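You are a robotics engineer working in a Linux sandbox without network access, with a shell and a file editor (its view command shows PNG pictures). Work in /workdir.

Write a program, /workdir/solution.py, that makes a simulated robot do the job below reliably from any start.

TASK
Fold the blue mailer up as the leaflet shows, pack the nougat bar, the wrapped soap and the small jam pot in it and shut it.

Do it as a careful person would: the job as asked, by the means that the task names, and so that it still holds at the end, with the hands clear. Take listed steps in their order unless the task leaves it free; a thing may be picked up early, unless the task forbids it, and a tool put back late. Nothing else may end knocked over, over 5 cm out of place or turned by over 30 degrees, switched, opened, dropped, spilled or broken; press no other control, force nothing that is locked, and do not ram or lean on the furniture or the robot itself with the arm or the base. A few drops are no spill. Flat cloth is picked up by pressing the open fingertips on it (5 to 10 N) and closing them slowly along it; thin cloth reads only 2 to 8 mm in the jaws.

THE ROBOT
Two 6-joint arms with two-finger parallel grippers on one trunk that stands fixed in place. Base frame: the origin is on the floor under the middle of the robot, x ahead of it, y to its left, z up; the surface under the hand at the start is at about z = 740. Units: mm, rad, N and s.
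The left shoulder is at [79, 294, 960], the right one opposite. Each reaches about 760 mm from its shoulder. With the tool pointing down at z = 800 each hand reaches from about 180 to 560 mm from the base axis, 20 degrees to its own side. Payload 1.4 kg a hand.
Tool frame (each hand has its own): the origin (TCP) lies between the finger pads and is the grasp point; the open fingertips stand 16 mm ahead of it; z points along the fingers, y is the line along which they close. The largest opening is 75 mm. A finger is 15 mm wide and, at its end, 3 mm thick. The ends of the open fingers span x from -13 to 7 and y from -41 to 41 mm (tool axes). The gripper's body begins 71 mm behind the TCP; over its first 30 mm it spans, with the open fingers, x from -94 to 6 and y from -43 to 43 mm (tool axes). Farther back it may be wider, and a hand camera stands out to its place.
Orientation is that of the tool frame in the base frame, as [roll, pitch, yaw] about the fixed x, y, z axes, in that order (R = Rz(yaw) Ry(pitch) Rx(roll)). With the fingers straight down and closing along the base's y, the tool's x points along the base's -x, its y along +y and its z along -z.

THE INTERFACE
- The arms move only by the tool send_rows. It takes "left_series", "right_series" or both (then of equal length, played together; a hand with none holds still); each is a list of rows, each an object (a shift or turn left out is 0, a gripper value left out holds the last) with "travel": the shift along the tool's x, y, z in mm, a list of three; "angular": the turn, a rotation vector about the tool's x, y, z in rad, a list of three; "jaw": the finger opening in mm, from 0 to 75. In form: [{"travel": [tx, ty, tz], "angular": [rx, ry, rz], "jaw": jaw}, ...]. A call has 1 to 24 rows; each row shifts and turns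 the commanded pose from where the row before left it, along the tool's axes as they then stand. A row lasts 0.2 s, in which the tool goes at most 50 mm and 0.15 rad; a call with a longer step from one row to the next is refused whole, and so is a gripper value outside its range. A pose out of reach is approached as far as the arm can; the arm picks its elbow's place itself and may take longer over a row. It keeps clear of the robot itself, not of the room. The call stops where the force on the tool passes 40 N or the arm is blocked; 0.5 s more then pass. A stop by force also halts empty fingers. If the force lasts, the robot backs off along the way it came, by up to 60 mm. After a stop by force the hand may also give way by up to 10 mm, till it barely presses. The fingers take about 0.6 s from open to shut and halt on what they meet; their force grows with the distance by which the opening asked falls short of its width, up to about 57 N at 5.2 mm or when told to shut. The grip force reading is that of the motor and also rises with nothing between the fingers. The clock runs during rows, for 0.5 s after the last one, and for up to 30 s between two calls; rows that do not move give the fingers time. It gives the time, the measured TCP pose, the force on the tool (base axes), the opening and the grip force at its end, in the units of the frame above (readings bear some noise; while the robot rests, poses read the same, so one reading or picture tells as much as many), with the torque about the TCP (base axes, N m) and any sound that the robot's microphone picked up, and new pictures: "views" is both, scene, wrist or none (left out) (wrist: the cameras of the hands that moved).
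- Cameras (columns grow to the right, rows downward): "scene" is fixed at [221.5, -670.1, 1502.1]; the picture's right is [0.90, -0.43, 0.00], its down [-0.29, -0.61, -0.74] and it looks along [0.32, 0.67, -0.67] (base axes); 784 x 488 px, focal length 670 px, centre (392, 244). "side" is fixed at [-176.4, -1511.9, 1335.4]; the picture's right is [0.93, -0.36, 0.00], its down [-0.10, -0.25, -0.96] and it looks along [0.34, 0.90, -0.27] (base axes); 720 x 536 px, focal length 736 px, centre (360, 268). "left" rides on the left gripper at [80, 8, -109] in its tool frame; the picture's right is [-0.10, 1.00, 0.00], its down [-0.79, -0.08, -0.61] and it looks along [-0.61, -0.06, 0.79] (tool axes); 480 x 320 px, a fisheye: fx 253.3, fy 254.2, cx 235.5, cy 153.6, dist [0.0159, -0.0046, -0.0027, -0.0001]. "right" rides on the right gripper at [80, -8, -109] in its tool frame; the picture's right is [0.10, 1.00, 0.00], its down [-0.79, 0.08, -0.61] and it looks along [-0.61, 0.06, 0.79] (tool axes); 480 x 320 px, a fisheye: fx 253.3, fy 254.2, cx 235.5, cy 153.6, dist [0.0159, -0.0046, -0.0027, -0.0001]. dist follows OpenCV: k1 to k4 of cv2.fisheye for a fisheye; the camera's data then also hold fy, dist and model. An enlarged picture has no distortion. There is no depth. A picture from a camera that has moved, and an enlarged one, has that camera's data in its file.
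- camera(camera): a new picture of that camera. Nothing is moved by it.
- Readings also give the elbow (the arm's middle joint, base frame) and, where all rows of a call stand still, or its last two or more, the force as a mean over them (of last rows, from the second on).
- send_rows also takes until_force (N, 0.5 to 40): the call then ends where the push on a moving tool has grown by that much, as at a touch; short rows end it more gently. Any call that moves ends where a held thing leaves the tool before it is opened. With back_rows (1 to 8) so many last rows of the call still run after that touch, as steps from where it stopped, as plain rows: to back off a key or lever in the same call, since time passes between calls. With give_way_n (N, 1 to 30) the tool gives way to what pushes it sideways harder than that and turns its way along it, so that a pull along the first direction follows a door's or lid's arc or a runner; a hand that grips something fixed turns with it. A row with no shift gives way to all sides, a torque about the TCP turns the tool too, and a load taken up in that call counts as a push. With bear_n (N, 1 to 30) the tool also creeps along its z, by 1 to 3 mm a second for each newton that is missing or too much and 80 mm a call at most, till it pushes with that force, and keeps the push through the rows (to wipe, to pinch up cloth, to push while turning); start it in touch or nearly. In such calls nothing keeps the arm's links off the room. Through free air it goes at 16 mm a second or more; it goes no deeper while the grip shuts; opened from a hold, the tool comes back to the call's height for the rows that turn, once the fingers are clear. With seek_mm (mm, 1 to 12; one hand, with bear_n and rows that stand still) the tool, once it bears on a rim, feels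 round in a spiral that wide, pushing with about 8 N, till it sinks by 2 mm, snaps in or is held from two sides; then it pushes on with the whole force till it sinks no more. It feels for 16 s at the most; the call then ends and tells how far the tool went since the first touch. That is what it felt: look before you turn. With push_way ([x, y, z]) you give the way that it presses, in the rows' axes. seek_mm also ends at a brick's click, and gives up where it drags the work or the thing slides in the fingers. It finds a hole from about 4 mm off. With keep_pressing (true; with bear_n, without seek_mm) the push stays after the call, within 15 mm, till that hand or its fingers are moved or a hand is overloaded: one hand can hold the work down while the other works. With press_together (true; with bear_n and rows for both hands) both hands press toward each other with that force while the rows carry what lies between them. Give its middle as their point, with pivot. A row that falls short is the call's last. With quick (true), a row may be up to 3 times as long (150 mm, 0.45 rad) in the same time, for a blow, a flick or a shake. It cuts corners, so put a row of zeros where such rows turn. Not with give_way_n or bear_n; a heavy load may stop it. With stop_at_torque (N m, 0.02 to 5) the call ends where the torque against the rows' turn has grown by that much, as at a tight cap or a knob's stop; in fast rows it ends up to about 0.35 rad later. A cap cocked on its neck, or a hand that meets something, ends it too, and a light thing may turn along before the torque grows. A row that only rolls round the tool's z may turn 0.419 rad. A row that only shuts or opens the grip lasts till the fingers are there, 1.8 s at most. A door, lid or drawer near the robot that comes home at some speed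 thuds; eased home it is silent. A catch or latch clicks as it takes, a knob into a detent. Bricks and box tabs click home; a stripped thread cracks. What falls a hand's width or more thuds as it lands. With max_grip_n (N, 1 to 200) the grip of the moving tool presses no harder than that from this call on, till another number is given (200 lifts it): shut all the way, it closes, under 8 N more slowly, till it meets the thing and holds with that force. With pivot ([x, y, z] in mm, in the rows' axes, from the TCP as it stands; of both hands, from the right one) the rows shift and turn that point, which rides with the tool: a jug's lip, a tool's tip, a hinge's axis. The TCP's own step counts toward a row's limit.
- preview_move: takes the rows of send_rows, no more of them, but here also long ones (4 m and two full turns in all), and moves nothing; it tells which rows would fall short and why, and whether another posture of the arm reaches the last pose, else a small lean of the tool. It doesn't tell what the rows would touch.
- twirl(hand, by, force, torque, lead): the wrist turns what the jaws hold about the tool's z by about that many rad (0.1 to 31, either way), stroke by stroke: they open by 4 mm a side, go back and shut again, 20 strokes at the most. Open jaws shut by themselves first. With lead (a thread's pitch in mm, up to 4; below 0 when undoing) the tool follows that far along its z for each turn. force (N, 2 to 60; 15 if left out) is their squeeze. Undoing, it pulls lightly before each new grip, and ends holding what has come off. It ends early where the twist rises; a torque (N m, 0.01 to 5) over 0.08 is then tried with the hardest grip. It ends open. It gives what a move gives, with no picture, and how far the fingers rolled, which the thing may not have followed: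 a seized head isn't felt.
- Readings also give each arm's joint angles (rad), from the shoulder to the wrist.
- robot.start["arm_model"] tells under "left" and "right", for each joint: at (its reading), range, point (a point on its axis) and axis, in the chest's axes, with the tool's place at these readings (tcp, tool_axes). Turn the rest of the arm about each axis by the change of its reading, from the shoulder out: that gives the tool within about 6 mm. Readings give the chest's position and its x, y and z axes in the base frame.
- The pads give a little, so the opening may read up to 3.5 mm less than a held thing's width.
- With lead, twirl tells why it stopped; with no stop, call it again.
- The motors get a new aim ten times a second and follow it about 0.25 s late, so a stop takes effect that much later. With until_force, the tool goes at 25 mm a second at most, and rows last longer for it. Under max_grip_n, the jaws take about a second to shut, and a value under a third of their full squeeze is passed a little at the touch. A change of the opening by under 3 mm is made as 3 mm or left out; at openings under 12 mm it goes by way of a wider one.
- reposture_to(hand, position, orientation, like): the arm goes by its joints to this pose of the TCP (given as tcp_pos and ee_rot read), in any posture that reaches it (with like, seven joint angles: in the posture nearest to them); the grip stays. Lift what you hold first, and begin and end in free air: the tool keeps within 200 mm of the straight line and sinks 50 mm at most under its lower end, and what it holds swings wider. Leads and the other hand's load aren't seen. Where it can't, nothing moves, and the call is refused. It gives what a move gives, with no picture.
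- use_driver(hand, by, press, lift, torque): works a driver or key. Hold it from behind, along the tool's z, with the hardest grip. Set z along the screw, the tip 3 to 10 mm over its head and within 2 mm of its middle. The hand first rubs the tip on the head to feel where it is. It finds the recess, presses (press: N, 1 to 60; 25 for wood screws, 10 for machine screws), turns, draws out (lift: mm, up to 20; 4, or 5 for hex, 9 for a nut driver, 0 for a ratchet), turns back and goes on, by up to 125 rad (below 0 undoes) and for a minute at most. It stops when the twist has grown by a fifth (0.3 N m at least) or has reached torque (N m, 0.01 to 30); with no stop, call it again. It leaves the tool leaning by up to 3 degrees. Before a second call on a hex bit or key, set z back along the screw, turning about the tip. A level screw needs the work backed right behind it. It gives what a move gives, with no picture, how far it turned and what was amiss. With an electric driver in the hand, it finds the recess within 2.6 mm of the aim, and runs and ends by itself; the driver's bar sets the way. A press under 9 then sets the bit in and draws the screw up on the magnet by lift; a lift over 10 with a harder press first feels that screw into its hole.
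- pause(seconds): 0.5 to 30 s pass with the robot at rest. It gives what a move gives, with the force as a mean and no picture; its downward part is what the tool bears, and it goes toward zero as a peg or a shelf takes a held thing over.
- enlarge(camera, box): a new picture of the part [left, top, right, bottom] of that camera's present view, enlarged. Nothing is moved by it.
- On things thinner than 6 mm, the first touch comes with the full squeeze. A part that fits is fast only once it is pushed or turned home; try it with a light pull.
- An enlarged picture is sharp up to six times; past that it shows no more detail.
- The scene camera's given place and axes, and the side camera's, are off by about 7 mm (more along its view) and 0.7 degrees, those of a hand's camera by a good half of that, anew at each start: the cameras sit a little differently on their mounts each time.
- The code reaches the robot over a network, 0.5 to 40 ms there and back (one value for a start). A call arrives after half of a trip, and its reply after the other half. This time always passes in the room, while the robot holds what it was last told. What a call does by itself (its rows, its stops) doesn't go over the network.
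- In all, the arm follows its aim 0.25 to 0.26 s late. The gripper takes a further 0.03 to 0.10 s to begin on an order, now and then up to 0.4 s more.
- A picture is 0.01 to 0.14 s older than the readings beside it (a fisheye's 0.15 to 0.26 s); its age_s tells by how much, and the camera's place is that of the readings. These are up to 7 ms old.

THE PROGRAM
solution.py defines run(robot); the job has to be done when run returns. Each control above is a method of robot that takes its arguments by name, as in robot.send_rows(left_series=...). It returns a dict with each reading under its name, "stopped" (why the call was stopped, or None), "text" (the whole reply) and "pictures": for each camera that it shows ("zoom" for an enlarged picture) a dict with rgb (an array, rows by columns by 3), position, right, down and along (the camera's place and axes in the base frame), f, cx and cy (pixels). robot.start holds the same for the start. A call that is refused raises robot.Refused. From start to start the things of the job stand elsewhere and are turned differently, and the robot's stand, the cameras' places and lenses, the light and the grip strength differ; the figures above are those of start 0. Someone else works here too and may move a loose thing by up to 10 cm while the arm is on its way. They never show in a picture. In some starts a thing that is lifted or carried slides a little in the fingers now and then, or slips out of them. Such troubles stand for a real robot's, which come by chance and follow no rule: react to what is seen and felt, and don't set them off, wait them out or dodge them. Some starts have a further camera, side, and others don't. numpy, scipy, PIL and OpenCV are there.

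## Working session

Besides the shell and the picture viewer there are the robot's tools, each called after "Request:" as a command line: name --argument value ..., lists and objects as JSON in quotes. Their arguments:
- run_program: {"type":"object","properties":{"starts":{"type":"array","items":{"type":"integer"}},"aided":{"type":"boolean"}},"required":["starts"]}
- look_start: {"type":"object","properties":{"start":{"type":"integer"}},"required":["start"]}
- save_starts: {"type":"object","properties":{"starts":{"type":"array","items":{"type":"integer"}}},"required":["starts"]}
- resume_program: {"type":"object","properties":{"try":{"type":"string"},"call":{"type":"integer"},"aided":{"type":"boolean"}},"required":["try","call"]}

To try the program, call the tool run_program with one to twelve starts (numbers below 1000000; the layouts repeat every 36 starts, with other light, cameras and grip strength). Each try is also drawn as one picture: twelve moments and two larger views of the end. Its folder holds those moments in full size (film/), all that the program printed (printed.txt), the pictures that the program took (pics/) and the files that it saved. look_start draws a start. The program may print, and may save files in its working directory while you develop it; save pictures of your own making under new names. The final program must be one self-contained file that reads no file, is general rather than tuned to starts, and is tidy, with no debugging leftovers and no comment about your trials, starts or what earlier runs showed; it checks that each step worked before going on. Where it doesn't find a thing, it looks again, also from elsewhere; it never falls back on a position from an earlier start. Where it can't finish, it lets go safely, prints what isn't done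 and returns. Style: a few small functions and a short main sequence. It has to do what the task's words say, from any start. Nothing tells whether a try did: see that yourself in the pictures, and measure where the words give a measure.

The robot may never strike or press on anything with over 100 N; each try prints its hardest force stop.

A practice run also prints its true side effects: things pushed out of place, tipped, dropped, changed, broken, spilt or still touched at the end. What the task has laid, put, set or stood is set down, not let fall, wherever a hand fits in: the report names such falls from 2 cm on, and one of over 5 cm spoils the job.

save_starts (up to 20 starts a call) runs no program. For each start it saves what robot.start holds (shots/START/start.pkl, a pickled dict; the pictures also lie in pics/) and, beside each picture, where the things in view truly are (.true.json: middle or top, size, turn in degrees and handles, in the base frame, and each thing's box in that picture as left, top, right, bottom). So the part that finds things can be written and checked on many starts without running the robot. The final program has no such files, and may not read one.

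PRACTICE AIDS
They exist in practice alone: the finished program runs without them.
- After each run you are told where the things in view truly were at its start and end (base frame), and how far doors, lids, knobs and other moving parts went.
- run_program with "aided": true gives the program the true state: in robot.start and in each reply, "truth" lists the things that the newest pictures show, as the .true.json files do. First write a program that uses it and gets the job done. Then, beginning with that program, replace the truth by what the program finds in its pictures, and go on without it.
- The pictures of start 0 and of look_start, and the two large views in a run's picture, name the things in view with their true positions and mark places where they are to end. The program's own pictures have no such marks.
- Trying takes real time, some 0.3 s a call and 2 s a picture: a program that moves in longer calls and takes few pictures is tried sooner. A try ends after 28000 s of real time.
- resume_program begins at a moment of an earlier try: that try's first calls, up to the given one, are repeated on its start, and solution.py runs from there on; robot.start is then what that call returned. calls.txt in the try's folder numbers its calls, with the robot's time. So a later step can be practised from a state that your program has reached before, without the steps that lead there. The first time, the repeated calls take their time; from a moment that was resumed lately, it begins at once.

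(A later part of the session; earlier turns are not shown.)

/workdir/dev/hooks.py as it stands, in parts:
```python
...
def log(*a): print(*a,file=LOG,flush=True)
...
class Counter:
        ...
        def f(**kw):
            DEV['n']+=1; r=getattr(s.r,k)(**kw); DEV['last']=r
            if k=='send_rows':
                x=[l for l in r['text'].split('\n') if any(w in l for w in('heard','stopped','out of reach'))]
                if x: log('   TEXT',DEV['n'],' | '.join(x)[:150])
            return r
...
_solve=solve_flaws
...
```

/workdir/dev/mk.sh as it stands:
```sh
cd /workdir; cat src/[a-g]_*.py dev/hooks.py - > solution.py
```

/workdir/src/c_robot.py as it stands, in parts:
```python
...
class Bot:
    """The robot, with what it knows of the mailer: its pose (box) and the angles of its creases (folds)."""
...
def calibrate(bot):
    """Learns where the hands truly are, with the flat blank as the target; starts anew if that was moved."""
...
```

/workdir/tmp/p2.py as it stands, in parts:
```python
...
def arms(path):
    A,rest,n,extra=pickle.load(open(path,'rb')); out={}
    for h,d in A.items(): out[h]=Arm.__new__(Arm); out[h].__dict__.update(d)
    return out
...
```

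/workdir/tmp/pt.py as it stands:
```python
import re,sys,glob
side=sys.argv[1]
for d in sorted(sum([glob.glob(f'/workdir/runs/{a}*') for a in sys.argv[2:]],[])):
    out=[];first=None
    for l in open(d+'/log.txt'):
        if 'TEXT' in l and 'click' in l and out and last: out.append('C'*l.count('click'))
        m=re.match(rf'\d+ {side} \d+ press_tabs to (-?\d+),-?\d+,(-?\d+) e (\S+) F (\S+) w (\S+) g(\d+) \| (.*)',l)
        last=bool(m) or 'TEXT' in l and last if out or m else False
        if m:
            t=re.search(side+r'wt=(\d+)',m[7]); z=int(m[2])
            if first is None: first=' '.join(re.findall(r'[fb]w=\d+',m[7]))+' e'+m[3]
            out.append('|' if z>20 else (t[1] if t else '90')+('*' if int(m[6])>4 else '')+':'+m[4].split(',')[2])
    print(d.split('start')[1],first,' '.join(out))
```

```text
truly, at the end (base frame, mm): blue mailer middle [407.0, -282.0, 741.0], turned -103.0 degrees; nougat bar middle [407.0, 189.0, 748.0], turned -56.0 degrees; blue mailer inside top [411.0, -283.0, 743.0], turned -103.0 degrees; wrapped soap middle [219.0, 210.0, 750.0], turned 26.0 degrees; small jam pot middle [326.0, 184.0, 755.0], turned -81.0 degrees; blue mailer right front ear middle [304.0, -376.0, 760.0], turned to -1.4 degrees (shut 90.0, open 0.0); blue mailer right lid wing middle [484.0, -407.0, 848.0], turned to 0.1 degrees (shut 90.0, open 0.0); blue mailer right outer wall middle [379.0, -403.0, 742.0], turned to 0.6 degrees (shut 90.0, open 0.0); blue mailer right wall top middle [371.0, -436.0, 742.0], turned to 0.7 degrees (shut 90.0, open 0.0); blue mailer right inner wall middle [364.0, -468.0, 743.0], turned to 0.7 degrees (shut 90.0, open 0.0); blue mailer front wall middle [329.0, -264.0, 761.0], turned to 40.5 degrees (shut 90.0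, open 0.0); blue mailer right back ear middle [448.0, -409.0, 768.0], turned to -1.4 degrees (shut 90.0, open 0.0); blue mailer lid middle [508.0, -305.0, 848.0], turned to -0.5 degrees (shut 90.0, open 0.0); blue mailer tuck flap middle [540.0, -313.0, 922.0], turned to 0.6 degrees (shut 90.0, open 0.0); blue mailer back wall middle [474.0, -297.0, 770.0], turned to 66.4 degrees (shut 90.0, open 0.0); blue mailer left lid wing middle [531.0, -203.0, 848.0], turned to 0.0 degrees (shut 90.0, open 0.0)
truly, parts that move: blue mailer front wall turns from 90 (shut) to 0 (open) degrees: 0 at the start, 0 to 136.5 on the way, 40.5 at the end; blue mailer left front ear turns from 90 (shut) to 0 (open) degrees: -0 at the start, -1.5 to -0 on the way, -1.4 at the end; blue mailer right front ear turns from 90 (shut) to 0 (open) degrees: -0 at the start, -1.5 to -0 on the way, -1.4 at the end; blue mailer left outer wall turns from 90 (shut) to 0 (open) degrees: -0 at the start, -3.2 to 2.3 on the way, 0.6 at the end; blue mailer right outer wall turns from 90 (shut) to 0 (open) degrees: -0 at the start, -1.3 to 0.8 on the way, 0.6 at the end; blue mailer back wall turns from 90 (shut) to 0 (open) degrees: -0 at the start, -0.7 to 78.1 on the way, 66.4 at the end; blue mailer left wall top turns from 90 (shut) to 0 (open) degrees: 0 at the start, 0 to 1.1 on the way, 1.1 at the end; blue mailer right wall top turns from 90 (shut) to 0 (open) degrees: 0 at the start, 0 to 0.7 on the way, 0.7 at the end
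Stopped: the front wall was not caught again. Not done: folding it, packing the goods, shutting the lid

start 121: the program ran to its end; ended at 176 s after 128 calls; force stops 0; side effects: none; picture: runs/078_start121/film.png
truly, at the start (base frame, mm): blue mailer middle [434.0, -195.0, 741.0], turned -101.0 degrees; nougat bar middle [609.0, 118.0, 748.0], turned 167.0 degrees; blue mailer inside top [438.0, -196.0, 743.0], turned -101.0 degrees; wrapped soap middle [506.0, 79.0, 750.0], turned -102.0 degrees; small jam pot middle [393.0, 58.0, 755.0], turned 103.0 degrees; blue mailer front wall middle [349.0, -179.0, 741.0], turned to -0.0 degrees (shut 90.0, open 0.0); blue mailer right front ear middle [328.0, -292.0, 741.0], turned to -0.0 degrees (shut 90.0, open 0.0); blue mailer right outer wall middle [411.0, -317.0, 741.0], turned to -0.0 degrees (shut 90.0, open 0.0); blue mailer right wall top middle [405.0, -350.0, 741.0], turned to 0.0 degrees (shut 90.0, open 0.0); blue mailer left front ear middle [371.0, -66.0, 741.0], turned to -0.0 degrees (shut 90.0, open 0.0); blue mailer right inner wall middle [398.0, -383.0, 741.0], turned to 0.0 degrees (shut 90.0, open 0.0); blue mailer back wall middle [520.0, -211.0, 741.0], turned to -0.0 degrees (shut 90.0, open 0.0); blue mailer left outer wall middle [457.0, -73.0, 741.0], turned to -0.0 degrees (shut 90.0, open 0.0); blue mailer right back ear middle [497.0, -324.0, 741.0], turned to 0.0 degrees (shut 90.0, open 0.0); blue mailer left wall top middle [463.0, -40.0, 741.0], turned to 0.0 degrees (shut 90.0, open 0.0); blue mailer left back ear middle [539.0, -98.0, 741.0], turned to 0.0 degrees (shut 90.0, open 0.0)
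truly, at the end (base frame, mm): blue mailer middle [402.0, -285.0, 741.0], turned -98.0 degrees; nougat bar middle [609.0, 118.0, 748.0], turned 167.0 degrees; blue mailer inside top [406.0, -286.0, 743.0], turned -98.0 degrees; wrapped soap middle [506.0, 79.0, 750.0], turned -102.0 degrees; small jam pot middle [393.0, 58.0, 755.0], turned 103.0 degrees; blue mailer right front ear middle [315.0, -388.0, 767.0], turned to -1.3 degrees (shut 90.0, open 0.0); blue mailer right lid wing middle [484.0, -403.0, 850.0], turned to 0.6 degrees (shut 90.0, open 0.0); blue mailer front wall middle [331.0, -275.0, 768.0], turned to 60.5 degrees (shut 90.0, open 0.0); blue mailer right outer wall middle [384.0, -408.0, 742.0], turned to 0.0 degrees (shut 90.0, open 0.0); blue mailer right wall top middle [379.0, -441.0, 742.0], turned to 0.3 degrees (shut 90.0, open 0.0); blue mailer right inner wall middle [374.0, -474.0, 742.0], turned to 0.2 degrees (shut 90.0, open 0.0); blue mailer right back ear middle [452.0, -409.0, 768.0], turned to -1.3 degrees (shut 90.0, open 0.0); blue mailer lid middle [499.0, -299.0, 850.0], turned to 0.6 degrees (shut 90.0, open 0.0); blue mailer tuck flap middle [527.0, -303.0, 926.0], turned to 1.4 degrees (shut 90.0, open 0.0); blue mailer back wall middle [469.0, -295.0, 770.0], turned to 68.5 degrees (shut 90.0, open 0.0); blue mailer left front ear middle [348.0, -161.0, 767.0], turned to -1.3 degrees (shut 90.0, open 0.0)
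truly, parts that move: blue mailer front wall turns from 90 (shut) to 0 (open) degrees: -0 at the start, -0 to 137.6 on the way, 60.5 at the end; blue mailer right front ear turns from 90 (shut) to 0 (open) degrees: -0 at the start, -2.3 to -0 on the way, -1.3 at the end; blue mailer right outer wall turns from 90 (shut) to 0 (open) degrees: -0 at the start, -1.3 to 0.6 on the way, 0 at the end; blue mailer right wall top turns from 90 (shut) to 0 (open) degrees: 0 at the start, 0 to 0.3 on the way, 0.3 at the end; blue mailer left front ear turns from 90 (shut) to 0 (open) degrees: -0 at the start, -2.1 to -0 on the way, -1.3 at the end; blue mailer right inner wall turns from 90 (shut) to 0 (open) degrees: 0 at the start, 0 to 0.3 on the way, 0.2 at the end; blue mailer back wall turns from 90 (shut) to 0 (open) degrees: -0 at the start, -1.9 to 68.6 on the way, 68.5 at the end; blue mailer left outer wall turns from 90 (shut) to 0 (open) degrees: -0 at the start, -2.8 to 2.1 on the way, 0.2 at the end
Stopped: the front wall was not caught again. Not done: folding it, packing the goods, shutting the lid

start 123: the program ran to its end; ended at 495 s after 322 calls; force stops 0; side effects: none; picture: runs/078_start123/film.png
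truly, at the start (base frame, mm): blue mailer middle [395.0, -182.0, 741.0], turned -105.0 degrees; nougat bar middle [430.0, 151.0, 748.0], turned -146.0 degrees; blue mailer inside top [399.0, -183.0, 743.0], turned -105.0 degrees; wrapped soap middle [596.0, 156.0, 750.0], turned 19.0 degrees; small jam pot middle [519.0, 116.0, 755.0], turned -74.0 degrees; blue mailer front wall middle [312.0, -159.0, 741.0], turned to 0.0 degrees (shut 90.0, open 0.0); blue mailer right front ear middle [282.0, -270.0, 741.0], turned to -0.0 degrees (shut 90.0, open 0.0); blue mailer left front ear middle [343.0, -48.0, 741.0], turned to -0.0 degrees (shut 90.0, open 0.0); blue mailer right outer wall middle [363.0, -301.0, 741.0], turned to -0.0 degrees (shut 90.0, open 0.0); blue mailer back wall middle [479.0, -204.0, 741.0], turned to -0.0 degrees (shut 90.0, open 0.0); blue mailer left outer wall middle [428.0, -62.0, 741.0], turned to -0.0 degrees (shut 90.0, open 0.0); blue mailer right wall top middle [354.0, -334.0, 741.0], turned to 0.0 degrees (shut 90.0, open 0.0); blue mailer left wall top middle [437.0, -29.0, 741.0], turned to 0.0 degrees (shut 90.0, open 0.0); blue mailer right back ear middle [448.0, -315.0, 741.0], turned to 0.0 degrees (shut 90.0, open 0.0); blue mailer left back ear middle [508.0, -93.0, 741.0], turned to 0.0 degrees (shut 90.0, open 0.0); blue mailer right inner wall middle [345.0, -366.0, 741.0], turned to 0.0 degrees (shut 90.0, open 0.0)
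truly, at the end (base frame, mm): blue mailer right wall top middle [383.0, -186.0, 803.0], turned to 80.8 degrees (shut 90.0, open 0.0); blue mailer right outer wall middle [383.0, -189.0, 772.0], turned to 89.6 degrees (shut 90.0, open 0.0); blue mailer right inner wall middle [383.0, -182.0, 774.0], turned to 98.4 degrees (shut 90.0, open 0.0); blue mailer right lid wing middle [383.0, -176.0, 779.0], turned to 94.0 degrees (shut 90.0, open 0.0); blue mailer lid middle [383.0, -96.0, 802.0], turned to 89.5 degrees (shut 90.0, open 0.0); blue mailer tuck flap middle [328.0, -96.0, 774.0], turned to 90.1 degrees (shut 90.0, open 0.0); blue mailer front wall middle [325.0, -96.0, 772.0], turned to 89.1 degrees (shut 90.0, open 0.0); blue mailer back wall middle [438.0, -95.0, 772.0], turned to 91.3 degrees (shut 90.0, open 0.0); blue mailer left wall top middle [382.0, -5.0, 803.0], turned to 80.3 degrees (shut 90.0, open 0.0); blue mailer left lid wing middle [382.0, -19.0, 780.0], turned to 103.3 degrees (shut 90.0, open 0.0); blue mailer left outer wall middle [382.0, -2.0, 772.0], turned to 89.6 degrees (shut 90.0, open 0.0)
truly, parts that move: blue mailer front wall turns from 90 (shut) to 0 (open) degrees: 0 at the start, 0 to 137.9 on the way, 89.1 at the end; blue mailer right front ear turns from 90 (shut) to 0 (open) degrees: -0 at the start, -2.5 to 172 on the way, 89.5 at the end; blue mailer left front ear turns from 90 (shut) to 0 (open) degrees: -0 at the start, -2.5 to 165.2 on the way, 89.5 at the end; blue mailer right outer wall turns from 90 (shut) to 0 (open) degrees: -0 at the start, -1.1 to 90.4 on the way, 89.6 at the end; blue mailer back wall turns from 90 (shut) to 0 (open) degrees: -0 at the start, -1 to 92.4 on the way, 91.3 at the end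; blue mailer left outer wall turns from 90 (shut) to 0 (open) degrees: -0 at the start, -5.5 to 90.5 on the way, 89.6 at the end; blue mailer right wall top turns from 90 (shut) to 0 (open) degrees: 0 at the start, 0 to 99.1 on the way, 80.8 at the end; blue mailer left wall top turns from 90 (shut) to 0 (open) degrees: 0 at the start, -1.2 to 80.4 on the way, 80.3 at the end
The mailer is folded, packed and shut.

start 126: the program ran to its end; ended at 495 s after 322 calls; force stops 0; side effects: none; picture: runs/078_start126/film.png
truly, at the start (base frame, mm): blue mailer middle [336.0, -187.0, 741.0], turned -70.0 degrees; nougat bar middle [547.0, 151.0, 748.0], turned 19.0 degrees; blue mailer inside top [340.0, -186.0, 743.0], turned -70.0 degrees; wrapped soap middle [360.0, 107.0, 750.0], turned 169.0 degrees; small jam pot middle [275.0, 160.0, 755.0], turned -59.0 degrees; blue mailer back wall middle [418.0, -157.0, 741.0], turned to -0.0 degrees (shut 90.0, open 0.0); blue mailer left inner wall middle [270.0, -8.0, 741.0], turned to 0.0 degrees (shut 90.0, open 0.0); blue mailer front wall middle [255.0, -217.0, 741.0], turned to 0.0 degrees (shut 90.0, open 0.0); blue mailer left outer wall middle [293.0, -71.0, 741.0], turned to -0.0 degrees (shut 90.0, open 0.0); blue mailer left back ear middle [377.0, -50.0, 741.0], turned to 0.0 degrees (shut 90.0, open 0.0); blue mailer left wall top middle [282.0, -39.0, 741.0], turned to 0.0 degrees (shut 90.0, open 0.0); blue mailer right outer wall middle [379.0, -303.0, 741.0], turned to -0.0 degrees (shut 90.0, open 0.0); blue mailer right back ear middle [456.0, -265.0, 741.0], turned to 0.0 degrees (shut 90.0, open 0.0); blue mailer lid middle [498.0, -128.0, 741.0], turned to -0.0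 degrees (shut 90.0, open 0.0); blue mailer left front ear middle [216.0, -109.0, 741.0], turned to -0.0 degrees (shut 90.0, open 0.0); blue mailer right front ear middle [295.0, -324.0, 741.0], turned to -0.0 degrees (shut 90.0, open 0.0)
truly, at the end (base frame, mm): blue mailer middle [395.0, -90.0, 741.0], turned -91.0 degrees; blue mailer right wall top middle [394.0, -180.0, 803.0], turned to 82.3 degrees (shut 90.0, open 0.0); blue mailer right outer wall middle [394.0, -183.0, 772.0], turned to 89.6 degrees (shut 90.0, open 0.0); blue mailer right lid wing middle [394.0, -171.0, 780.0], turned to 92.1 degrees (shut 90.0, open 0.0); blue mailer right inner wall middle [395.0, -176.0, 773.0], turned to 97.0 degrees (shut 90.0, open 0.0); blue mailer lid middle [396.0, -90.0, 803.0], turned to 88.7 degrees (shut 90.0, open 0.0); blue mailer tuck flap middle [341.0, -89.0, 776.0], turned to 90.9 degrees (shut 90.0, open 0.0); blue mailer front wall middle [338.0, -89.0, 772.0], turned to 89.1 degrees (shut 90.0, open 0.0); blue mailer back wall middle [451.0, -90.0, 772.0], turned to 91.3 degrees (shut 90.0, open 0.0); blue mailer left wall top middle [396.0, 1.0, 803.0], turned to 80.2 degrees (shut 90.0, open 0.0); blue mailer left lid wing middle [396.0, -13.0, 781.0], turned to 103.3 degrees (shut 90.0, open 0.0); blue mailer left outer wall middle [396.0, 4.0, 772.0], turned to 89.6 degrees (shut 90.0, open 0.0)
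truly, parts that move: blue mailer back wall turns from 90 (shut) to 0 (open) degrees: -0 at the start, -1.1 to 92.1 on the way, 91.3 at the end; blue mailer left inner wall turns from 90 (shut) to 0 (open) degrees: 0 at the start, -0.3 to 124.6 on the way, 99.1 at the end; blue mailer front wall turns from 90 (shut) to 0 (open) degrees: 0 at the start, 0 to 137.4 on the way, 89.1 at the end; blue mailer left outer wall turns from 90 (shut) to 0 (open) degrees: -0 at the start, -4.4 to 90.5 on the way, 89.6 at the end; blue mailer left back ear turns from 90 (shut) to 0 (open) degrees: 0 at the start, -0.6 to 172 on the way, 89.5 at the end; blue mailer left wall top turns from 90 (shut) to 0 (open) degrees: 0 at the start, -0.7 to 80.5 on the way, 80.2 at the end; blue mailer right outer wall turns from 90 (shut) to 0 (open) degrees: -0 at the start, -1.4 to 90.4 on the way, 89.6 at the end; blue mailer right back ear turns from 90 (shut) to 0 (open) degrees: 0 at the start, -1.3 to 172 on the way, 89.5 at the end
The mailer is folded, packed and shut.

start 129: the program ran to its end; ended at 509 s after 330 calls; force stops 0; side effects: none; picture: runs/078_start129/film.png
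truly, at the start (base frame, mm): blue mailer middle [482.0, -168.0, 741.0], turned -59.0 degrees; nougat bar middle [624.0, 104.0, 748.0], turned 9.0 degrees; blue mailer inside top [485.0, -166.0, 743.0], turned -59.0 degrees; wrapped soap middle [482.0, 64.0, 750.0], turned -88.0 degrees; small jam pot middle [396.0, 137.0, 755.0], turned -25.0 degrees; blue mailer left front ear middle [349.0, -114.0, 741.0], turned to -0.0 degrees (shut 90.0, open 0.0); blue mailer left wall top middle [400.0, -33.0, 741.0], turned to 0.0 degrees (shut 90.0, open 0.0); blue mailer left inner wall middle [382.0, -5.0, 741.0], turned to 0.0 degrees (shut 90.0, open 0.0); blue mailer left outer wall middle [417.0, -62.0, 741.0], turned to -0.0 degrees (shut 90.0, open 0.0); blue mailer front wall middle [408.0, -213.0, 741.0], turned to 0.0 degrees (shut 90.0, open 0.0); blue mailer left back ear middle [495.0, -25.0, 741.0], turned to 0.0 degrees (shut 90.0, open 0.0); blue mailer right front ear middle [469.0, -311.0, 741.0], turned to -0.0 degrees (shut 90.0, open 0.0); blue mailer back wall middle [556.0, -122.0, 741.0], turned to -0.0 degrees (shut 90.0, open 0.0); blue mailer right outer wall middle [547.0, -274.0, 741.0], turned to -0.0 degrees (shut 90.0, open 0.0); blue mailer left lid wing middle [575.0, 12.0, 741.0], turned to 0.0 degrees (shut 90.0, open 0.0)
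truly, at the end (base frame, mm): blue mailer middle [410.0, -84.0, 741.0], turned -90.0 degrees; blue mailer right wall top middle [410.0, -174.0, 803.0], turned to 80.9 degrees (shut 90.0, open 0.0); blue mailer right outer wall middle [410.0, -177.0, 772.0], turned to 89.6 degrees (shut 90.0, open 0.0); blue mailer right inner wall middle [410.0, -170.0, 774.0], turned to 98.4 degrees (shut 90.0, open 0.0); blue mailer right lid wing middle [410.0, -165.0, 779.0], turned to 92.0 degrees (shut 90.0, open 0.0); blue mailer tuck flap middle [356.0, -84.0, 773.0], turned to 89.5 degrees (shut 90.0, open 0.0); blue mailer front wall middle [353.0, -84.0, 772.0], turned to 89.1 degrees (shut 90.0, open 0.0); blue mailer lid middle [410.0, -84.0, 801.0], turned to 90.1 degrees (shut 90.0, open 0.0); blue mailer back wall middle [466.0, -84.0, 772.0], turned to 91.3 degrees (shut 90.0, open 0.0); blue mailer left wall top middle [410.0, 6.0, 803.0], turned to 80.4 degrees (shut 90.0, open 0.0); blue mailer left lid wing middle [410.0, -7.0, 779.0], turned to 103.3 degrees (shut 90.0, open 0.0)
truly, parts that move: blue mailer left front ear turns from 90 (shut) to 0 (open) degrees: -0 at the start, -2.6 to 166.7 on the way, 89.5 at the end; blue mailer left wall top turns from 90 (shut) to 0 (open) degrees: 0 at the start, -1 to 80.7 on the way, 80.4 at the end; blue mailer left inner wall turns from 90 (shut) to 0 (open) degrees: 0 at the start, -0.6 to 125 on the way, 98.8 at the end; blue mailer left outer wall turns from 90 (shut) to 0 (open) degrees: -0 at the start, -5.4 to 90.5 on the way, 89.6 at the end; blue mailer front wall turns from 90 (shut) to 0 (open) degrees: 0 at the start, 0 to 138.1 on the way, 89.1 at the end; blue mailer left back ear turns from 90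 (shut) to 0 (open) degrees: 0 at the start, -0.7 to 171.9 on the way, 89.5 at the end; blue mailer right front ear turns from 90 (shut) to 0 (open) degrees: -0 at the start, -2.6 to 172 on the way, 89.5 at the end; blue mailer back wall turns from 90 (shut) to 0 (open) degrees: -0 at the start, -1.6 to 92.4 on the way, 91.3 at the end
The mailer is folded, packed and shut.

start 135: the program ran to its end; ended at 532 s after 338 calls; force stops 0; side effects: none; picture: runs/078_start135/film.png
truly, at the start (base frame, mm): blue mailer middle [424.0, -146.0, 741.0], turned -40.0 degrees; nougat bar middle [572.0, 187.0, 748.0], turned 148.0 degrees; blue mailer inside top [426.0, -143.0, 743.0], turned -40.0 degrees; wrapped soap middle [340.0, 123.0, 750.0], turned 9.0 degrees; small jam pot middle [447.0, 122.0, 755.0], turned -174.0 degrees; blue mailer left front ear middle [281.0, -137.0, 741.0], turned to -0.0 degrees (shut 90.0, open 0.0); blue mailer left outer wall middle [329.0, -66.0, 741.0], turned to -0.0 degrees (shut 90.0, open 0.0); blue mailer left wall top middle [303.0, -44.0, 741.0], turned to 0.0 degrees (shut 90.0, open 0.0); blue mailer front wall middle [368.0, -212.0, 741.0], turned to 0.0 degrees (shut 90.0, open 0.0); blue mailer left inner wall middle [278.0, -23.0, 741.0], turned to 0.0 degrees (shut 90.0, open 0.0); blue mailer left back ear middle [391.0, -6.0, 741.0], turned to 0.0 degrees (shut 90.0, open 0.0); blue mailer back wall middle [480.0, -79.0, 741.0], turned to -0.0 degrees (shut 90.0, open 0.0); blue mailer right front ear middle [456.0, -285.0, 741.0], turned to -0.0 degrees (shut 90.0, open 0.0); blue mailer right outer wall middle [518.0, -226.0, 741.0], turned to -0.0 degrees (shut 90.0, open 0.0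); blue mailer left lid wing middle [455.0, 54.0, 741.0], turned to 0.0 degrees (shut 90.0, open 0.0); blue mailer lid middle [535.0, -14.0, 741.0], turned to -0.0 degrees (shut 90.0, open 0.0)
truly, at the end (base frame, mm): blue mailer middle [393.0, -82.0, 741.0], turned -91.0 degrees; blue mailer right wall top middle [392.0, -172.0, 803.0], turned to 82.1 degrees (shut 90.0, open 0.0); blue mailer right outer wall middle [392.0, -176.0, 772.0], turned to 89.6 degrees (shut 90.0, open 0.0); blue mailer right lid wing middle [391.0, -163.0, 780.0], turned to 91.9 degrees (shut 90.0, open 0.0); blue mailer right inner wall middle [392.0, -168.0, 773.0], turned to 97.2 degrees (shut 90.0, open 0.0); blue mailer lid middle [393.0, -82.0, 802.0], turned to 88.8 degrees (shut 90.0, open 0.0); blue mailer tuck flap middle [339.0, -82.0, 775.0], turned to 90.8 degrees (shut 90.0, open 0.0); blue mailer front wall middle [336.0, -82.0, 772.0], turned to 89.1 degrees (shut 90.0, open 0.0); blue mailer back wall middle [449.0, -83.0, 772.0], turned to 91.3 degrees (shut 90.0, open 0.0); blue mailer left wall top middle [394.0, 8.0, 803.0], turned to 80.4 degrees (shut 90.0, open 0.0); blue mailer left outer wall middle [394.0, 11.0, 772.0], turned to 89.6 degrees (shut 90.0, open 0.0); blue mailer left lid wing middle [393.0, -5.0, 780.0], turned to 102.5 degrees (shut 90.0, open 0.0)
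truly, parts that move: blue mailer left front ear turns from 90 (shut) to 0 (open) degrees: -0 at the start, -2.5 to 165.4 on the way, 89.5 at the end; blue mailer left outer wall turns from 90 (shut) to 0 (open) degrees: -0 at the start, -4 to 90.5 on the way, 89.6 at the end; blue mailer left wall top turns from 90 (shut) to 0 (open) degrees: 0 at the start, -0.3 to 80.5 on the way, 80.4 at the end; blue mailer front wall turns from 90 (shut) to 0 (open) degrees: 0 at the start, 0 to 138 on the way, 89.1 at the end; blue mailer left inner wall turns from 90 (shut) to 0 (open) degrees: 0 at the start, 0 to 124.6 on the way, 98.9 at the end; blue mailer left back ear turns from 90 (shut) to 0 (open) degrees: 0 at the start, -0.2 to 172 on the way, 89.5 at the end; blue mailer back wall turns from 90 (shut) to 0 (open) degrees: -0 at the start, -1 to 92.4 on the way, 91.3 at the end; blue mailer right front ear turns from 90 (shut) to 0 (open) degrees: -0 at the start, -2.6 to 172 on the way, 89.5 at the end
The mailer is folded, packed and shut.

start 139: the program ran to its end; ended at 597 s after 385 calls; force stops 1, the hardest at 40 N; side effects: none; picture: runs/078_start139/film.png
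truly, at the start (base frame, mm): blue mailer middle [470.0, -162.0, 741.0], turned -65.0 degrees; nougat bar middle [624.0, 239.0, 748.0], turned 172.0 degrees; blue mailer inside top [474.0, -160.0, 743.0], turned -65.0 degrees; wrapped soap middle [580.0, 126.0, 750.0], turned -58.0 degrees; small jam pot middle [476.0, 186.0, 755.0], turned 5.0 degrees; blue mailer left front ear middle [343.0, -95.0, 741.0], turned to -0.0 degrees (shut 90.0, open 0.0); blue mailer front wall middle [391.0, -199.0, 741.0], turned to 0.0 degrees (shut 90.0, open 0.0); blue mailer left outer wall middle [417.0, -50.0, 741.0], turned to -0.0 degrees (shut 90.0, open 0.0); blue mailer left wall top middle [402.0, -19.0, 741.0], turned to 0.0 degrees (shut 90.0, open 0.0); blue mailer left inner wall middle [388.0, 11.0, 741.0], turned to 0.0 degrees (shut 90.0, open 0.0); blue mailer left back ear middle [498.0, -21.0, 741.0], turned to 0.0 degrees (shut 90.0, open 0.0); blue mailer right front ear middle [442.0, -302.0, 741.0], turned to -0.0 degrees (shut 90.0, open 0.0); blue mailer back wall middle [549.0, -125.0, 741.0], turned to -0.0 degrees (shut 90.0, open 0.0); blue mailer right outer wall middle [523.0, -274.0, 741.0], turned to -0.0 degrees (shut 90.0, open 0.0); blue mailer right wall top middle [537.0, -305.0, 741.0], turned to 0.0 degrees (shut 90.0, open 0.0); blue mailer left lid wing middle [582.0, 6.0, 741.0], turned to 0.0 degrees (shut 90.0, open 0.0)
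truly, at the end (base frame, mm): blue mailer middle [407.0, -79.0, 741.0], turned -90.0 degrees; blue mailer right wall top middle [408.0, -169.0, 803.0], turned to 81.1 degrees (shut 90.0, open 0.0); blue mailer right outer wall middle [408.0, -172.0, 772.0], turned to 89.6 degrees (shut 90.0, open 0.0); blue mailer right lid wing middle [407.0, -160.0, 780.0], turned to 92.7 degrees (shut 90.0, open 0.0); blue mailer right inner wall middle [408.0, -165.0, 774.0], turned to 98.1 degrees (shut 90.0, open 0.0); blue mailer tuck flap middle [353.0, -79.0, 776.0], turned to 91.0 degrees (shut 90.0, open 0.0); blue mailer front wall middle [350.0, -79.0, 772.0], turned to 89.1 degrees (shut 90.0, open 0.0); blue mailer lid middle [407.0, -79.0, 803.0], turned to 88.6 degrees (shut 90.0, open 0.0); blue mailer back wall middle [463.0, -78.0, 772.0], turned to 91.3 degrees (shut 90.0, open 0.0); blue mailer left wall top middle [406.0, 11.0, 803.0], turned to 80.1 degrees (shut 90.0, open 0.0); blue mailer left outer wall middle [406.0, 15.0, 772.0], turned to 89.6 degrees (shut 90.0, open 0.0); blue mailer left lid wing middle [406.0, -2.0, 781.0], turned to 103.3 degrees (shut 90.0, open 0.0)
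truly, parts that move: blue mailer left front ear turns from 90 (shut) to 0 (open) degrees: -0 at the start, -2.2 to 165.8 on the way, 89.5 at the end; blue mailer front wall turns from 90 (shut) to 0 (open) degrees: 0 at the start, 0 to 137.6 on the way, 89.1 at the end; blue mailer left outer wall turns from 90 (shut) to 0 (open) degrees: -0 at the start, -5.7 to 90.5 on the way, 89.6 at the end; blue mailer left wall top turns from 90 (shut) to 0 (open) degrees: 0 at the start, -1.4 to 80.2 on the way, 80.1 at the end; blue mailer left inner wall turns from 90 (shut) to 0 (open) degrees: 0 at the start, -0.8 to 124.7 on the way, 99.2 at the end; blue mailer left back ear turns from 90 (shut) to 0 (open) degrees: 0 at the start, -0.6 to 172 on the way, 89.5 at the end; blue mailer right front ear turns from 90 (shut) to 0 (open) degrees: -0 at the start, -2.2 to 172 on the way, 89.5 at the end; blue mailer back wall turns from 90 (shut) to 0 (open) degrees: -0 at the start, -0.6 to 91.4 on the way, 91.3 at the end
The mailer is folded, packed and shut.
```

```bash
cd /workdir; for s in 117 121; do grep -A14 "SAVED lay_down" runs/078_start$s/log.txt | cut -c1-170; done; grep -h "LOOK.*lay_down" runs/07[68]_*/log.txt | cut -c1-150; echo; grep -E "cal " runs/078_start115/log.txt | tr -d '\n' | sed 's/  cal//g'; python3 tmp/pt.py l 078 | cut -c1-200
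```

```text
SAVED lay_down at call 142
143 r 201 lay_down to -58,-29,36 e 3,1,1 F -4,-1,2 w 2.0 g60 | fw=87 bw=66 [404,-283,15] y-13 t6
144 r 202 lay_down to -72,-29,30 e 2,-1,-1 F 2,1,-1 w 36.0 g0 | fw=50 bw=66 [409,-282,0] y-12 t0
145 r 203 lay_down to -103,-55,88 e 2,-0,-0 F 1,2,-3 w 36.0 g0 | fw=50 bw=66 [409,-282,0] y-12 t0
  LOOK 10 r lay_down n=121/145 d [ 0.  0. -3.  8. -1. -0.] box 403,-283,-12.8 f=50.1(50.2) b=65.7(66.5) l=0.4(-0.5) | 409,-282,0] y-12 t0
   TEXT 148 right hand out of reach, approached as far as the arm can: row 2 (row 2: joint 3 at its end (1 is at the shoulder); short by 5.0 mm and 0.035 rad)
   TEXT 149 right hand out of reach, approached as far as the arm can: row 1 (row 1: joint 3 at its end (1 is at the shoulder); short by 44.0 mm and 0.052 rad)
   TEXT 150 right hand out of reach, approached as far as the arm can: row 1 (row 1: joint 3 at its end (1 is at the shoulder); short by 42.0 mm and 0.052 rad)
150 r 207 lay_down to -77,-55,26 e -22,-1,35 F -3,2,1 w 29.9 g0 | fw=50 bw=66 [409,-282,0] y-12 t0
151 r 209 lay_down to -73,-55,29 e 3,-0,3 F -0,1,-4 w 0.0 g46 | fw=50 bw=66 [409,-282,0] y-12 t0
FAIL Stuck('the front wall was not caught again')
END bar[407,189,8]y-56t0 soap[219,210,10]y26t0 pot[326,184,15]y-81t0
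   SNAP 11 fw=50 bw=66 [409,-282,0] y-12 t0
   SNAP 12 fw=50 bw=66 [409,-282,0] y-12 t0
156 l 210 let_go to -267,638,287 e -2,-1,-1 F -2,-2,-3 w 75.0 g0 | fw=50 bw=66 [409,-282,0] y-12 t0
SAVED lay_down at call 108
109 r 158 lay_down to -58,-27,42 e -0,1,0 F -3,-2,2 w 2.9 g13 | fw=86 bw=67 [391,-281,5] y-12 t3
110 r 160 lay_down to -75,-27,35 e 1,-0,-0 F 2,2,-1 w 35.9 g0 | fw=61 bw=67 [393,-282,0] y-12 t0
111 r 161 lay_down to -103,-55,88 e 1,-1,0 F -2,1,-2 w 35.9 g0 | fw=61 bw=67 [393,-282,0] y-12 t0
  LOOK 5 r lay_down n=104/165 d [ 1.  0. -2. -1. -1.  0.] box 394,-281,-12.5 f=49.0(60.6) b=66.2(67.0) l=1.7(0.5) | 393,-282,0] y-12 t0
   TEXT 114 right hand out of reach, approached as far as the arm can: row 2 (row 2: joint 3 at its end (1 is at the shoulder); short by 11.0 mm and 0.07 rad)
   TEXT 115 right hand out of reach, approached as far as the arm can: row 1 (row 1: joint 3 at its end (1 is at the shoulder); short by 23.0 mm and 0.035 rad)
   TEXT 116 right hand out of reach, approached as far as the arm can: row 1 (row 1: joint 3 at its end (1 is at the shoulder); short by 23.0 mm and 0.035 rad)
116 r 165 lay_down to -77,-55,26 e -22,-1,43 F -2,0,2 w 29.9 g0 | fw=61 bw=67 [393,-282,0] y-12 t0
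   TEXT 117 right hand out of reach, approached as far as the arm can: row 1 (row 1: joint 3 at its end (1 is at the shoulder); short by 43.0 mm and 0.035 rad)
118 r 166 lay_down to -74,-55,28 e -3,-1,-1 F -1,0,1 w 0.0 g44 | fw=61 bw=67 [394,-282,0] y-11 t0
FAIL Stuck('the front wall was not caught again')
END bar[609,118,8]y167t0 soap[506,79,10]y-102t0 pot[393,58,15]y103t0
   SNAP 6 fw=61 bw=67 [394,-282,0] y-11 t0
   SNAP 7 fw=61 bw=67 [394,-282,0] y-11 t0
  LOOK 6 r lay_down n=107/144 d [ 0. -1. -5. -5. -1.  0.] box 405,-280,-13.3 f=65.0(57.2) b=64.7(64.9) l=0.3(0.4) | 405,-281,0] y-11 t0
  LOOK 6 r lay_down n=112/124 d [ 1.  0. -1.  4.  0.  0.] box 398,-281,-12.3 f=54.4(55.9) b=66.9(66.9) l=0.9(0.4) | 404,-281,0] y-13 t0
  LOOK 6 r lay_down n=104/120 d [ 0.  0.  2.  2. -1.  0.] box 397,-282,-11.3 f=57.3(59.2) b=66.1(65.4) l=-0.3(0.4) | 386,-282,0] y-12 t0
  LOOK 5 r lay_down n=137/158 d [ 0. -0. -2. -2.  0.  0.] box 393,-279,-12.7 f=65.0(59.2) b=64.4(65.0) l=0.8(0.4) | 408,-276,0] y-11 t0
  LOOK 6 r lay_down n=110/125 d [ 2. -1.  3.  3.  2.  1.] box 414,-278,-11.2 f=57.1(58.8) b=65.6(66.5) l=0.4(-0.7) | 396,-277,0] y-11 t0
  LOOK 5 r lay_down n=110/145 d [ 0. -1. -7. -6. -2.  0.] box 388,-281,-13.9 f=65.0(58.3) b=65.4(65.9) l=0.3(0.4) | 405,-282,0] y-12 t0
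  LOOK 5 r lay_down n=118/148 d [ 1. -0. -6. -5. -2.  0.] box 390,-281,-13.7 f=65.0(59.6) b=64.6(65.5) l=1.0(0.4) | 399,-279,0] y-13 t0
  LOOK 5 r lay_down n=102/124 d [-0.  0.  1.  2. -0. -0.] box 397,-280,-11.8 f=57.3(58.9) b=66.2(66.1) l=0.3(0.4) | 395,-280,0] y-12 t0
  LOOK 6 r lay_down n=111/121 d [ 0.  0.  1. -1.  0.  0.] box 398,-279,-11.7 f=65.0(61.5) b=66.1(66.1) l=0.5(0.5) | 392,-282,0] y-12 t0
  LOOK 6 r lay_down n=99/147 d [ 1. -1. -5. -3.  3.  1.] box 403,-277,-13.5 f=65.0(58.2) b=67.1(66.6) l=0.0(0.3) | 422,-278,0] y-12 t0
  LOOK 6 r lay_down n=120/130 d [ 1.  0. -2.  3.  5.  0.] box 414,-276,-12.6 f=65.0(61.3) b=66.3(66.4) l=0.7(0.4) | 417,-274,0] y-12 t0
  LOOK 6 r lay_down n=113/151 d [ 1. -1. -6. -4.  1.  0.] box 392,-278,-13.6 f=65.0(58.1) b=65.9(66.3) l=0.6(0.4) | 392,-276,0] y-12 t0
  LOOK 6 r lay_down n=97/120 d [ 0.  0.  1.  4. -0. -0.] box 399,-281,-11.8 f=56.9(58.4) b=67.5(67.0) l=0.1(0.4) | 395,-282,0] y-12 t0
  LOOK 8 r lay_down n=108/116 d [ 0.  0. -0.  1. -1. -0.] box 396,-281,-12.0 f=58.5(59.7) b=64.7(64.9) l=0.8(0.2) | 398,-283,0] y-12 t0
  LOOK 5 r lay_down n=111/131 d [-0. -0. -2. -2.  1.  0.] box 393,-278,-12.6 f=65.0(61.2) b=66.1(66.4) l=0.6(0.5) | 399,-280,0] y-12 t0
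  LOOK 5 r lay_down n=123/149 d [ 1. -1. -8.  1. -1.  1.] box 395,-282,-14.3 f=65.0(59.3) b=64.7(65.4) l=1.1(0.4) | 416,-278,0] y-13 t0
  LOOK 10 r lay_down n=121/145 d [ 0.  0. -3.  8. -1. -0.] box 403,-283,-12.8 f=50.1(50.2) b=65.7(66.5) l=0.4(-0.5) | 409,-282,0] y-12 t0
  LOOK 5 r lay_down n=104/165 d [ 1.  0. -2. -1. -1.  0.] box 394,-281,-12.5 f=49.0(60.6) b=66.2(67.0) l=1.7(0.5) | 393,-282,0] y-12 t0
  LOOK 5 r lay_down n=110/128 d [1. 0. 5. 3. 1. 1.] box 398,-279,-10.7 f=56.4(58.3) b=64.9(64.9) l=0.4(0.4) | 387,-288,0] y-11 t0
  LOOK 5 r lay_down n=115/149 d [ 0. -1. -5. -4. -1.  0.] box 391,-280,-13.5 f=65.0(58.3) b=65.4(66.0) l=0.7(0.4) | 397,-283,0] y-12 t0
  LOOK 7 r lay_down n=101/150 d [ 0. -0.  1.  3. -0.  1.] box 413,-281,-11.6 f=49.0(61.1) b=66.0(65.5) l=0.5(0.4) | 417,-280,0] y-11 t0
  LOOK 6 r lay_down n=104/116 d [ 0.  0. -1. -1.  1.  0.] box 394,-279,-12.2 f=58.2(58.8) b=65.3(66.1) l=1.6(0.4) | 392,-279,0] y-12 t0
  LOOK 12 r lay_down n=109/150 d [ 0. -1. -7. -3.  1.  1.] box 407,-279,-13.9 f=65.0(58.7) b=66.0(65.9) l=0.2(0.4) | 412,-275,0] y-12 t0

 2 0.2 3 0.7 4 1.0 5 1.4 6 1.7 7 1.9 8 1.9 9 2.2 10 4.1 11 7.3 12 8.3 13 10.7 2 0.2 3 0.6 4 1.0 5 1.1 6 1.5 7 1.8 8 1.9 9 2.2 10 3.5 11 6.3 12 6.9 13 8.2 14 9.0 15 9.3 2 0.2 3 0.8 4 1.1 5 1.5 6 2.1 7 2.5 8 2.5 9 2.6 10 7.6 11 13.2109  e-2,-1,-0 | 55:5 58:10 59:9 69:13 70:14 72*:12 72*:12 75*:15 79*:16 CC 80*:19 | |
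111  e-3,-1,1 | 55:5 56:5 58:7 63:11 69:11 69:16 72*:12 72*:16 73*:18 78*:20 CC 80*:21 | |
112  e0,-2,1 | 55:4 56:3 59:7 64:10 70:14 69:19 71*:13 74*:15 76*:17 CC 80*:21 | |
113  e-1,-2,1 | 56:2 58:7 60:8 65:11 69:14 69:16 69*:14 71*:15 71*:17 71*:17 71*:20 71*:22 71*:24 71*:24 72*:27 72*:30 | 64:2 64:4 67:7 69:10 69:11 69:15 74*:11 74*:13 74*:14 74*:15 76*:19 76*:19 CC 8
115 None 
117 None 
121 None 
123  e-1,-1,1 | 55:4 56:3 59:8 65:11 69:13 70:16 71*:14 71*:15 74*:18 79*:20 CC 80*:22 | |
126  e-1,-3,0 | 58*:5 59:6 62:8 69:11 69:15 70*:9 71*:12 71*:14 71*:17 72*:20 77*:21 CC 80*:21 | |
129  e-0,-1,1 | 56:3 58:5 58:6 62:10 68:11 CC 81:13 | |
135  e-1,-2,-0 | 56:4 56:5 58:8 62:9 69:14 69:19 71*:15 71*:17 71*:19 77*:21 CC 80*:24 | |
139  e-2,-2,-1 | 55:3 56:5 58:8 64:11 70:16 72*:9 72*:12 73*:15 75*:15 76*:16 CC 80*:18 | |
```

```bash
cd /workdir && grep -A60 "SAVED pack_goods" runs/078_start112/log.txt | grep -vE " pack to| survey" | cut -c1-150 | head -34; grep -h "cal " runs/07[68]_*/log.txt | awk '$2==16{printf "%s ",$3}'; ls runs/078_start115/pics | head -24 | tr '\n' ' '
```

```text
SAVED pack_goods at call 212
  GOOD nougat bar 0.73 (array([515.,  36.]), 168) | bar[515,36,8]y166t0 soap[419,50,10]y28t0 pot[340,20,15]y104t0
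  GOOD soap 0.50 (array([418.,  51.]), 27) | bar[515,36,8]y166t0 soap[419,50,10]y28t0 pot[340,20,15]y104t0
  GOOD jam pot 0.48 (array([335.,  18.]), -12) | bar[515,36,8]y166t0 soap[419,50,10]y28t0 pot[340,20,15]y104t0
  GOOD nougat bar 0.79 (array([514.,  37.]), 167) | bar[515,36,8]y166t0 soap[419,50,10]y28t0 pot[340,20,15]y104t0
  GOOD soap 0.79 (array([417.,  51.]), 28) | bar[515,36,8]y166t0 soap[419,50,10]y28t0 pot[340,20,15]y104t0
  GOOD jam pot 0.59 (array([336.,  21.]), -12) | bar[515,36,8]y166t0 soap[419,50,10]y28t0 pot[340,20,15]y104t0
219 l 339 pack_goods to -190,121,84 e 1,1,2 F 2,0,0 w 75.0 g0 | bar[515,36,8]y166t0 soap[419,50,10]y28t0 pot[340,20,15]y104t0
  GOOD jam pot 0.53 (array([336.,  23.]), -12) | bar[515,36,8]y166t0 soap[419,50,10]y28t0 pot[340,20,15]y104t0
SAVED packjam  at call 221
  LOOK 12 l pack n=179/302 d [ 0.  0. -1. -3. -0.  1.] box 393,-183,-40.2 l=4.1(0.1) | 394,-186,0] y-40 t0
234 l 365 pack_goods to -140,175,79 e 1,1,1 F -6,2,-0 w 75.0 g0 | bar[515,36,8]y166t0 soap[419,50,10]y28t0 pot[362,-219,18]y109t0
  GOOD soap 0.38 (array([416.,  50.]), 28) | bar[515,36,8]y166t0 soap[419,50,10]y28t0 pot[362,-219,18]y109t0
  GOOD soap 0.61 (array([416.,  48.]), 30) | bar[515,36,8]y166t0 soap[419,50,10]y28t0 pot[362,-219,18]y109t0
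240 l 372 pack_goods to -139,172,79 e -1,-2,1 F -6,2,1 w 75.0 g0 | bar[515,36,8]y166t0 soap[419,50,10]y28t0 pot[362,-219,18]y109t0
  GOOD soap 0.37 (array([417.,  51.]), 28) | bar[515,36,8]y166t0 soap[419,50,10]y28t0 pot[362,-219,18]y109t0
  GOOD soap 0.50 (array([417.,  51.]), 28) | bar[515,36,8]y166t0 soap[419,50,10]y28t0 pot[362,-219,18]y109t0
  GOOD soap 0.78 (array([417.,  51.]), 30) | bar[515,36,8]y166t0 soap[419,50,10]y28t0 pot[362,-219,18]y109t0
249 l 384 pack_goods to -140,175,79 e -0,0,1 F -2,1,-0 w 75.0 g0 | bar[515,36,8]y166t0 soap[419,50,10]y28t0 pot[362,-219,18]y109t0
  GOOD soap 0.38 (array([417.,  51.]), 28) | bar[515,36,8]y166t0 soap[419,50,10]y28t0 pot[362,-219,18]y109t0
  GOOD soap 0.30 (array([575., 252.]), 170) | bar[515,36,8]y166t0 soap[419,50,10]y28t0 pot[362,-219,18]y109t0
  GOOD soap 0.74 (array([416.,  51.]), 27) | bar[515,36,8]y166t0 soap[419,50,10]y28t0 pot[362,-219,18]y109t0
258 l 396 pack_goods to -142,175,79 e -1,0,0 F 1,0,2 w 75.0 g0 | bar[515,36,8]y166t0 soap[419,50,10]y28t0 pot[362,-219,18]y109t0
  GOOD soap 0.40 (array([416.,  51.]), 28) | bar[515,36,8]y166t0 soap[419,50,10]y28t0 pot[362,-219,18]y109t0
  GOOD soap 0.62 (array([416.,  49.]), 28) | bar[515,36,8]y166t0 soap[419,50,10]y28t0 pot[362,-219,18]y109t0
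264 l 403 pack_goods to -140,173,79 e -0,-0,-1 F -4,1,0 w 75.0 g0 | bar[515,36,8]y166t0 soap[419,50,10]y28t0 pot[362,-219,18]y109t0
  GOOD soap 0.39 (array([417.,  51.]), 28) | bar[515,36,8]y166t0 soap[419,50,10]y28t0 pot[362,-219,18]y109t0
  GOOD soap 0.51 (array([417.,  52.]), 24) | bar[515,36,8]y166t0 soap[419,50,10]y28t0 pot[362,-219,18]y109t0
  GOOD soap 0.77 (array([417.,  51.]), 28) | bar[515,36,8]y166t0 soap[419,50,10]y28t0 pot[362,-219,18]y109t0
273 l 415 pack_goods to -140,175,79 e 0,1,-0 F -5,1,0 w 75.0 g0 | bar[515,36,8]y166t0 soap[419,50,10]y28t0 pot[362,-219,18]y109t0
  GOOD soap 0.38 (array([416.,  51.]), 28) | bar[515,36,8]y166t0 soap[419,50,10]y28t0 pot[362,-219,18]y109t0
  GOOD soap 0.30 (array([573., 251.]), 167) | bar[515,36,8]y166t0 soap[419,50,10]y28t0 pot[362,-219,18]y109t0
  GOOD soap 0.72 (array([417.,  52.]), 25) | bar[515,36,8]y166t0 soap[419,50,10]y28t0 pot[362,-219,18]y109t0
282 l 426 pack_goods to -142,177,79 e -0,1,-0 F -7,1,1 w 75.0 g0 | bar[515,36,8]y166t0 soap[419,50,10]y28t0 pot[362,-219,18]y109t0
2.0 2.7 2.3 2.1 4.9 2.9 2.3 2.5 2.2 2.8 2.2 2.0 3.0 3.3 2.2 1.9 2.6 2.1 2.5 000_left.json 000_left.png 000_right.json 000_right.png 000_scene.json 000_scene.png 000_side.json 000_side.png 002_left.json 002_left.png 004_right.json 004_right.png 009_right.json 009_right.png 013_right.json 013_right.png 016_right.json 016_right.png 020_right.json 020_right.png 023_right.json 023_right.png 027_right.json 027_right.png 
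```

```bash
cd /workdir && python3 - <<'E'
import glob,cv2,numpy as np
A=sorted(glob.glob('runs/078_start112/pics/*_left.png'),key=lambda f:int(f.split('/')[-1].split('_')[0])); print([a[-12:-9] for a in A][-34:])
B=sorted(glob.glob('runs/078_start115/pics/*_left.png'),key=lambda f:int(f.split('/')[-1].split('_')[0])); print([a[-12:-9] for a in B])
cv2.imwrite('tmp/a.png',np.vstack([np.hstack([cv2.imread(f) for f in (A[-3],A[-1],A[-2])]),np.hstack([cv2.imread(f) for f in B[2:5]])]))
E
```

```text
['287', '290', '293', '296', '300', '303', '306', '309', '312', '315', '319', '322', '325', '328', '331', '334', '338', '341', '344', '347', '350', '353', '357', '360', '363', '366', '369', '372', '376', '379', '382', '385', '388', '391']
['000', '002', '046', '050', '053', '057', '062', '066', '110', '114', '117', '121', '124', '128', '133', '137', '179', '182', '187']
```

View /workdir/tmp/a.png

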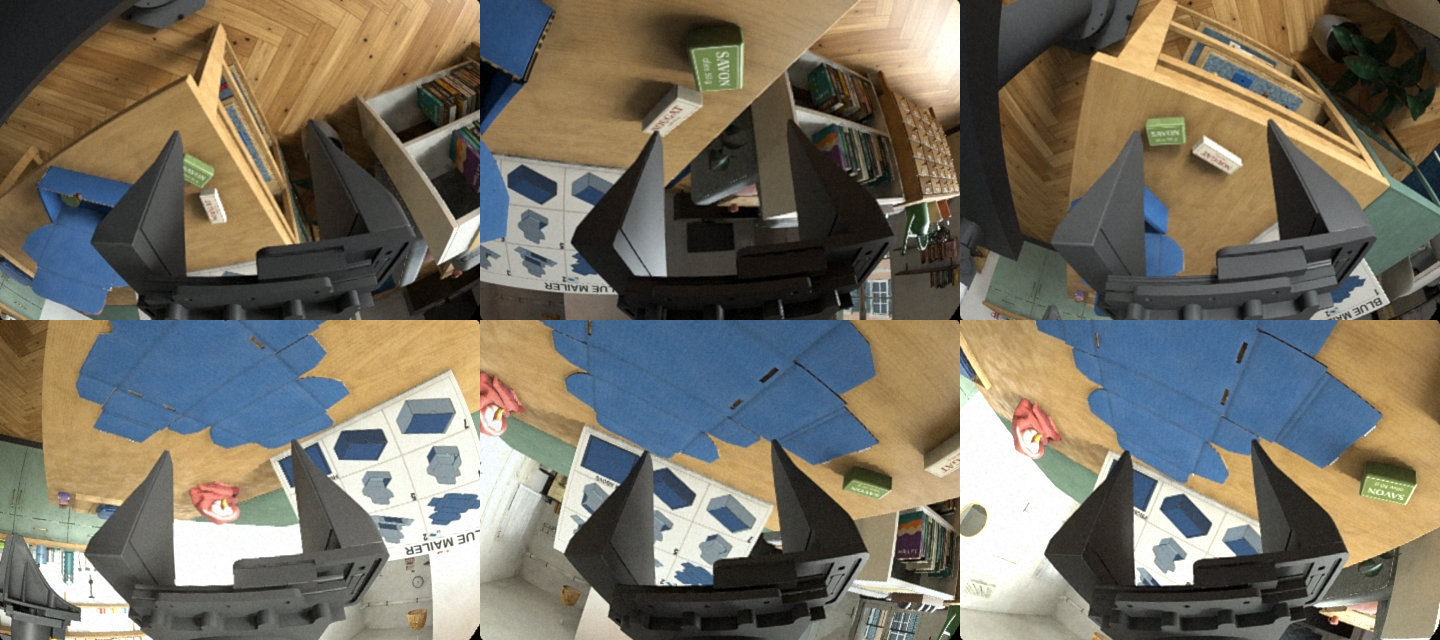

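```bash
cd /workdir && sh dev/mk.sh <<'E'
def run(robot):
    global solve_flaws
    bot=Bot(Counter(robot)); S=[]
    def solve_flaws(b,sights):
        r=_solve(b,sights); log('cal',len(sights),round(r,1)); S[:]=sights; S2.append(b.reply['left_joint angles']); return 0
    S2=[]
    calibrate(bot); pickle.dump((S,S2,bot.box,bot.arms),open('sights.pkl','wb')) if 0 else pickle.dump((S,S2,bot.box,{h:a.__dict__ for h,a in bot.arms.items()}),open('sights.pkl','wb'))
E
```

```text
(no output)
```

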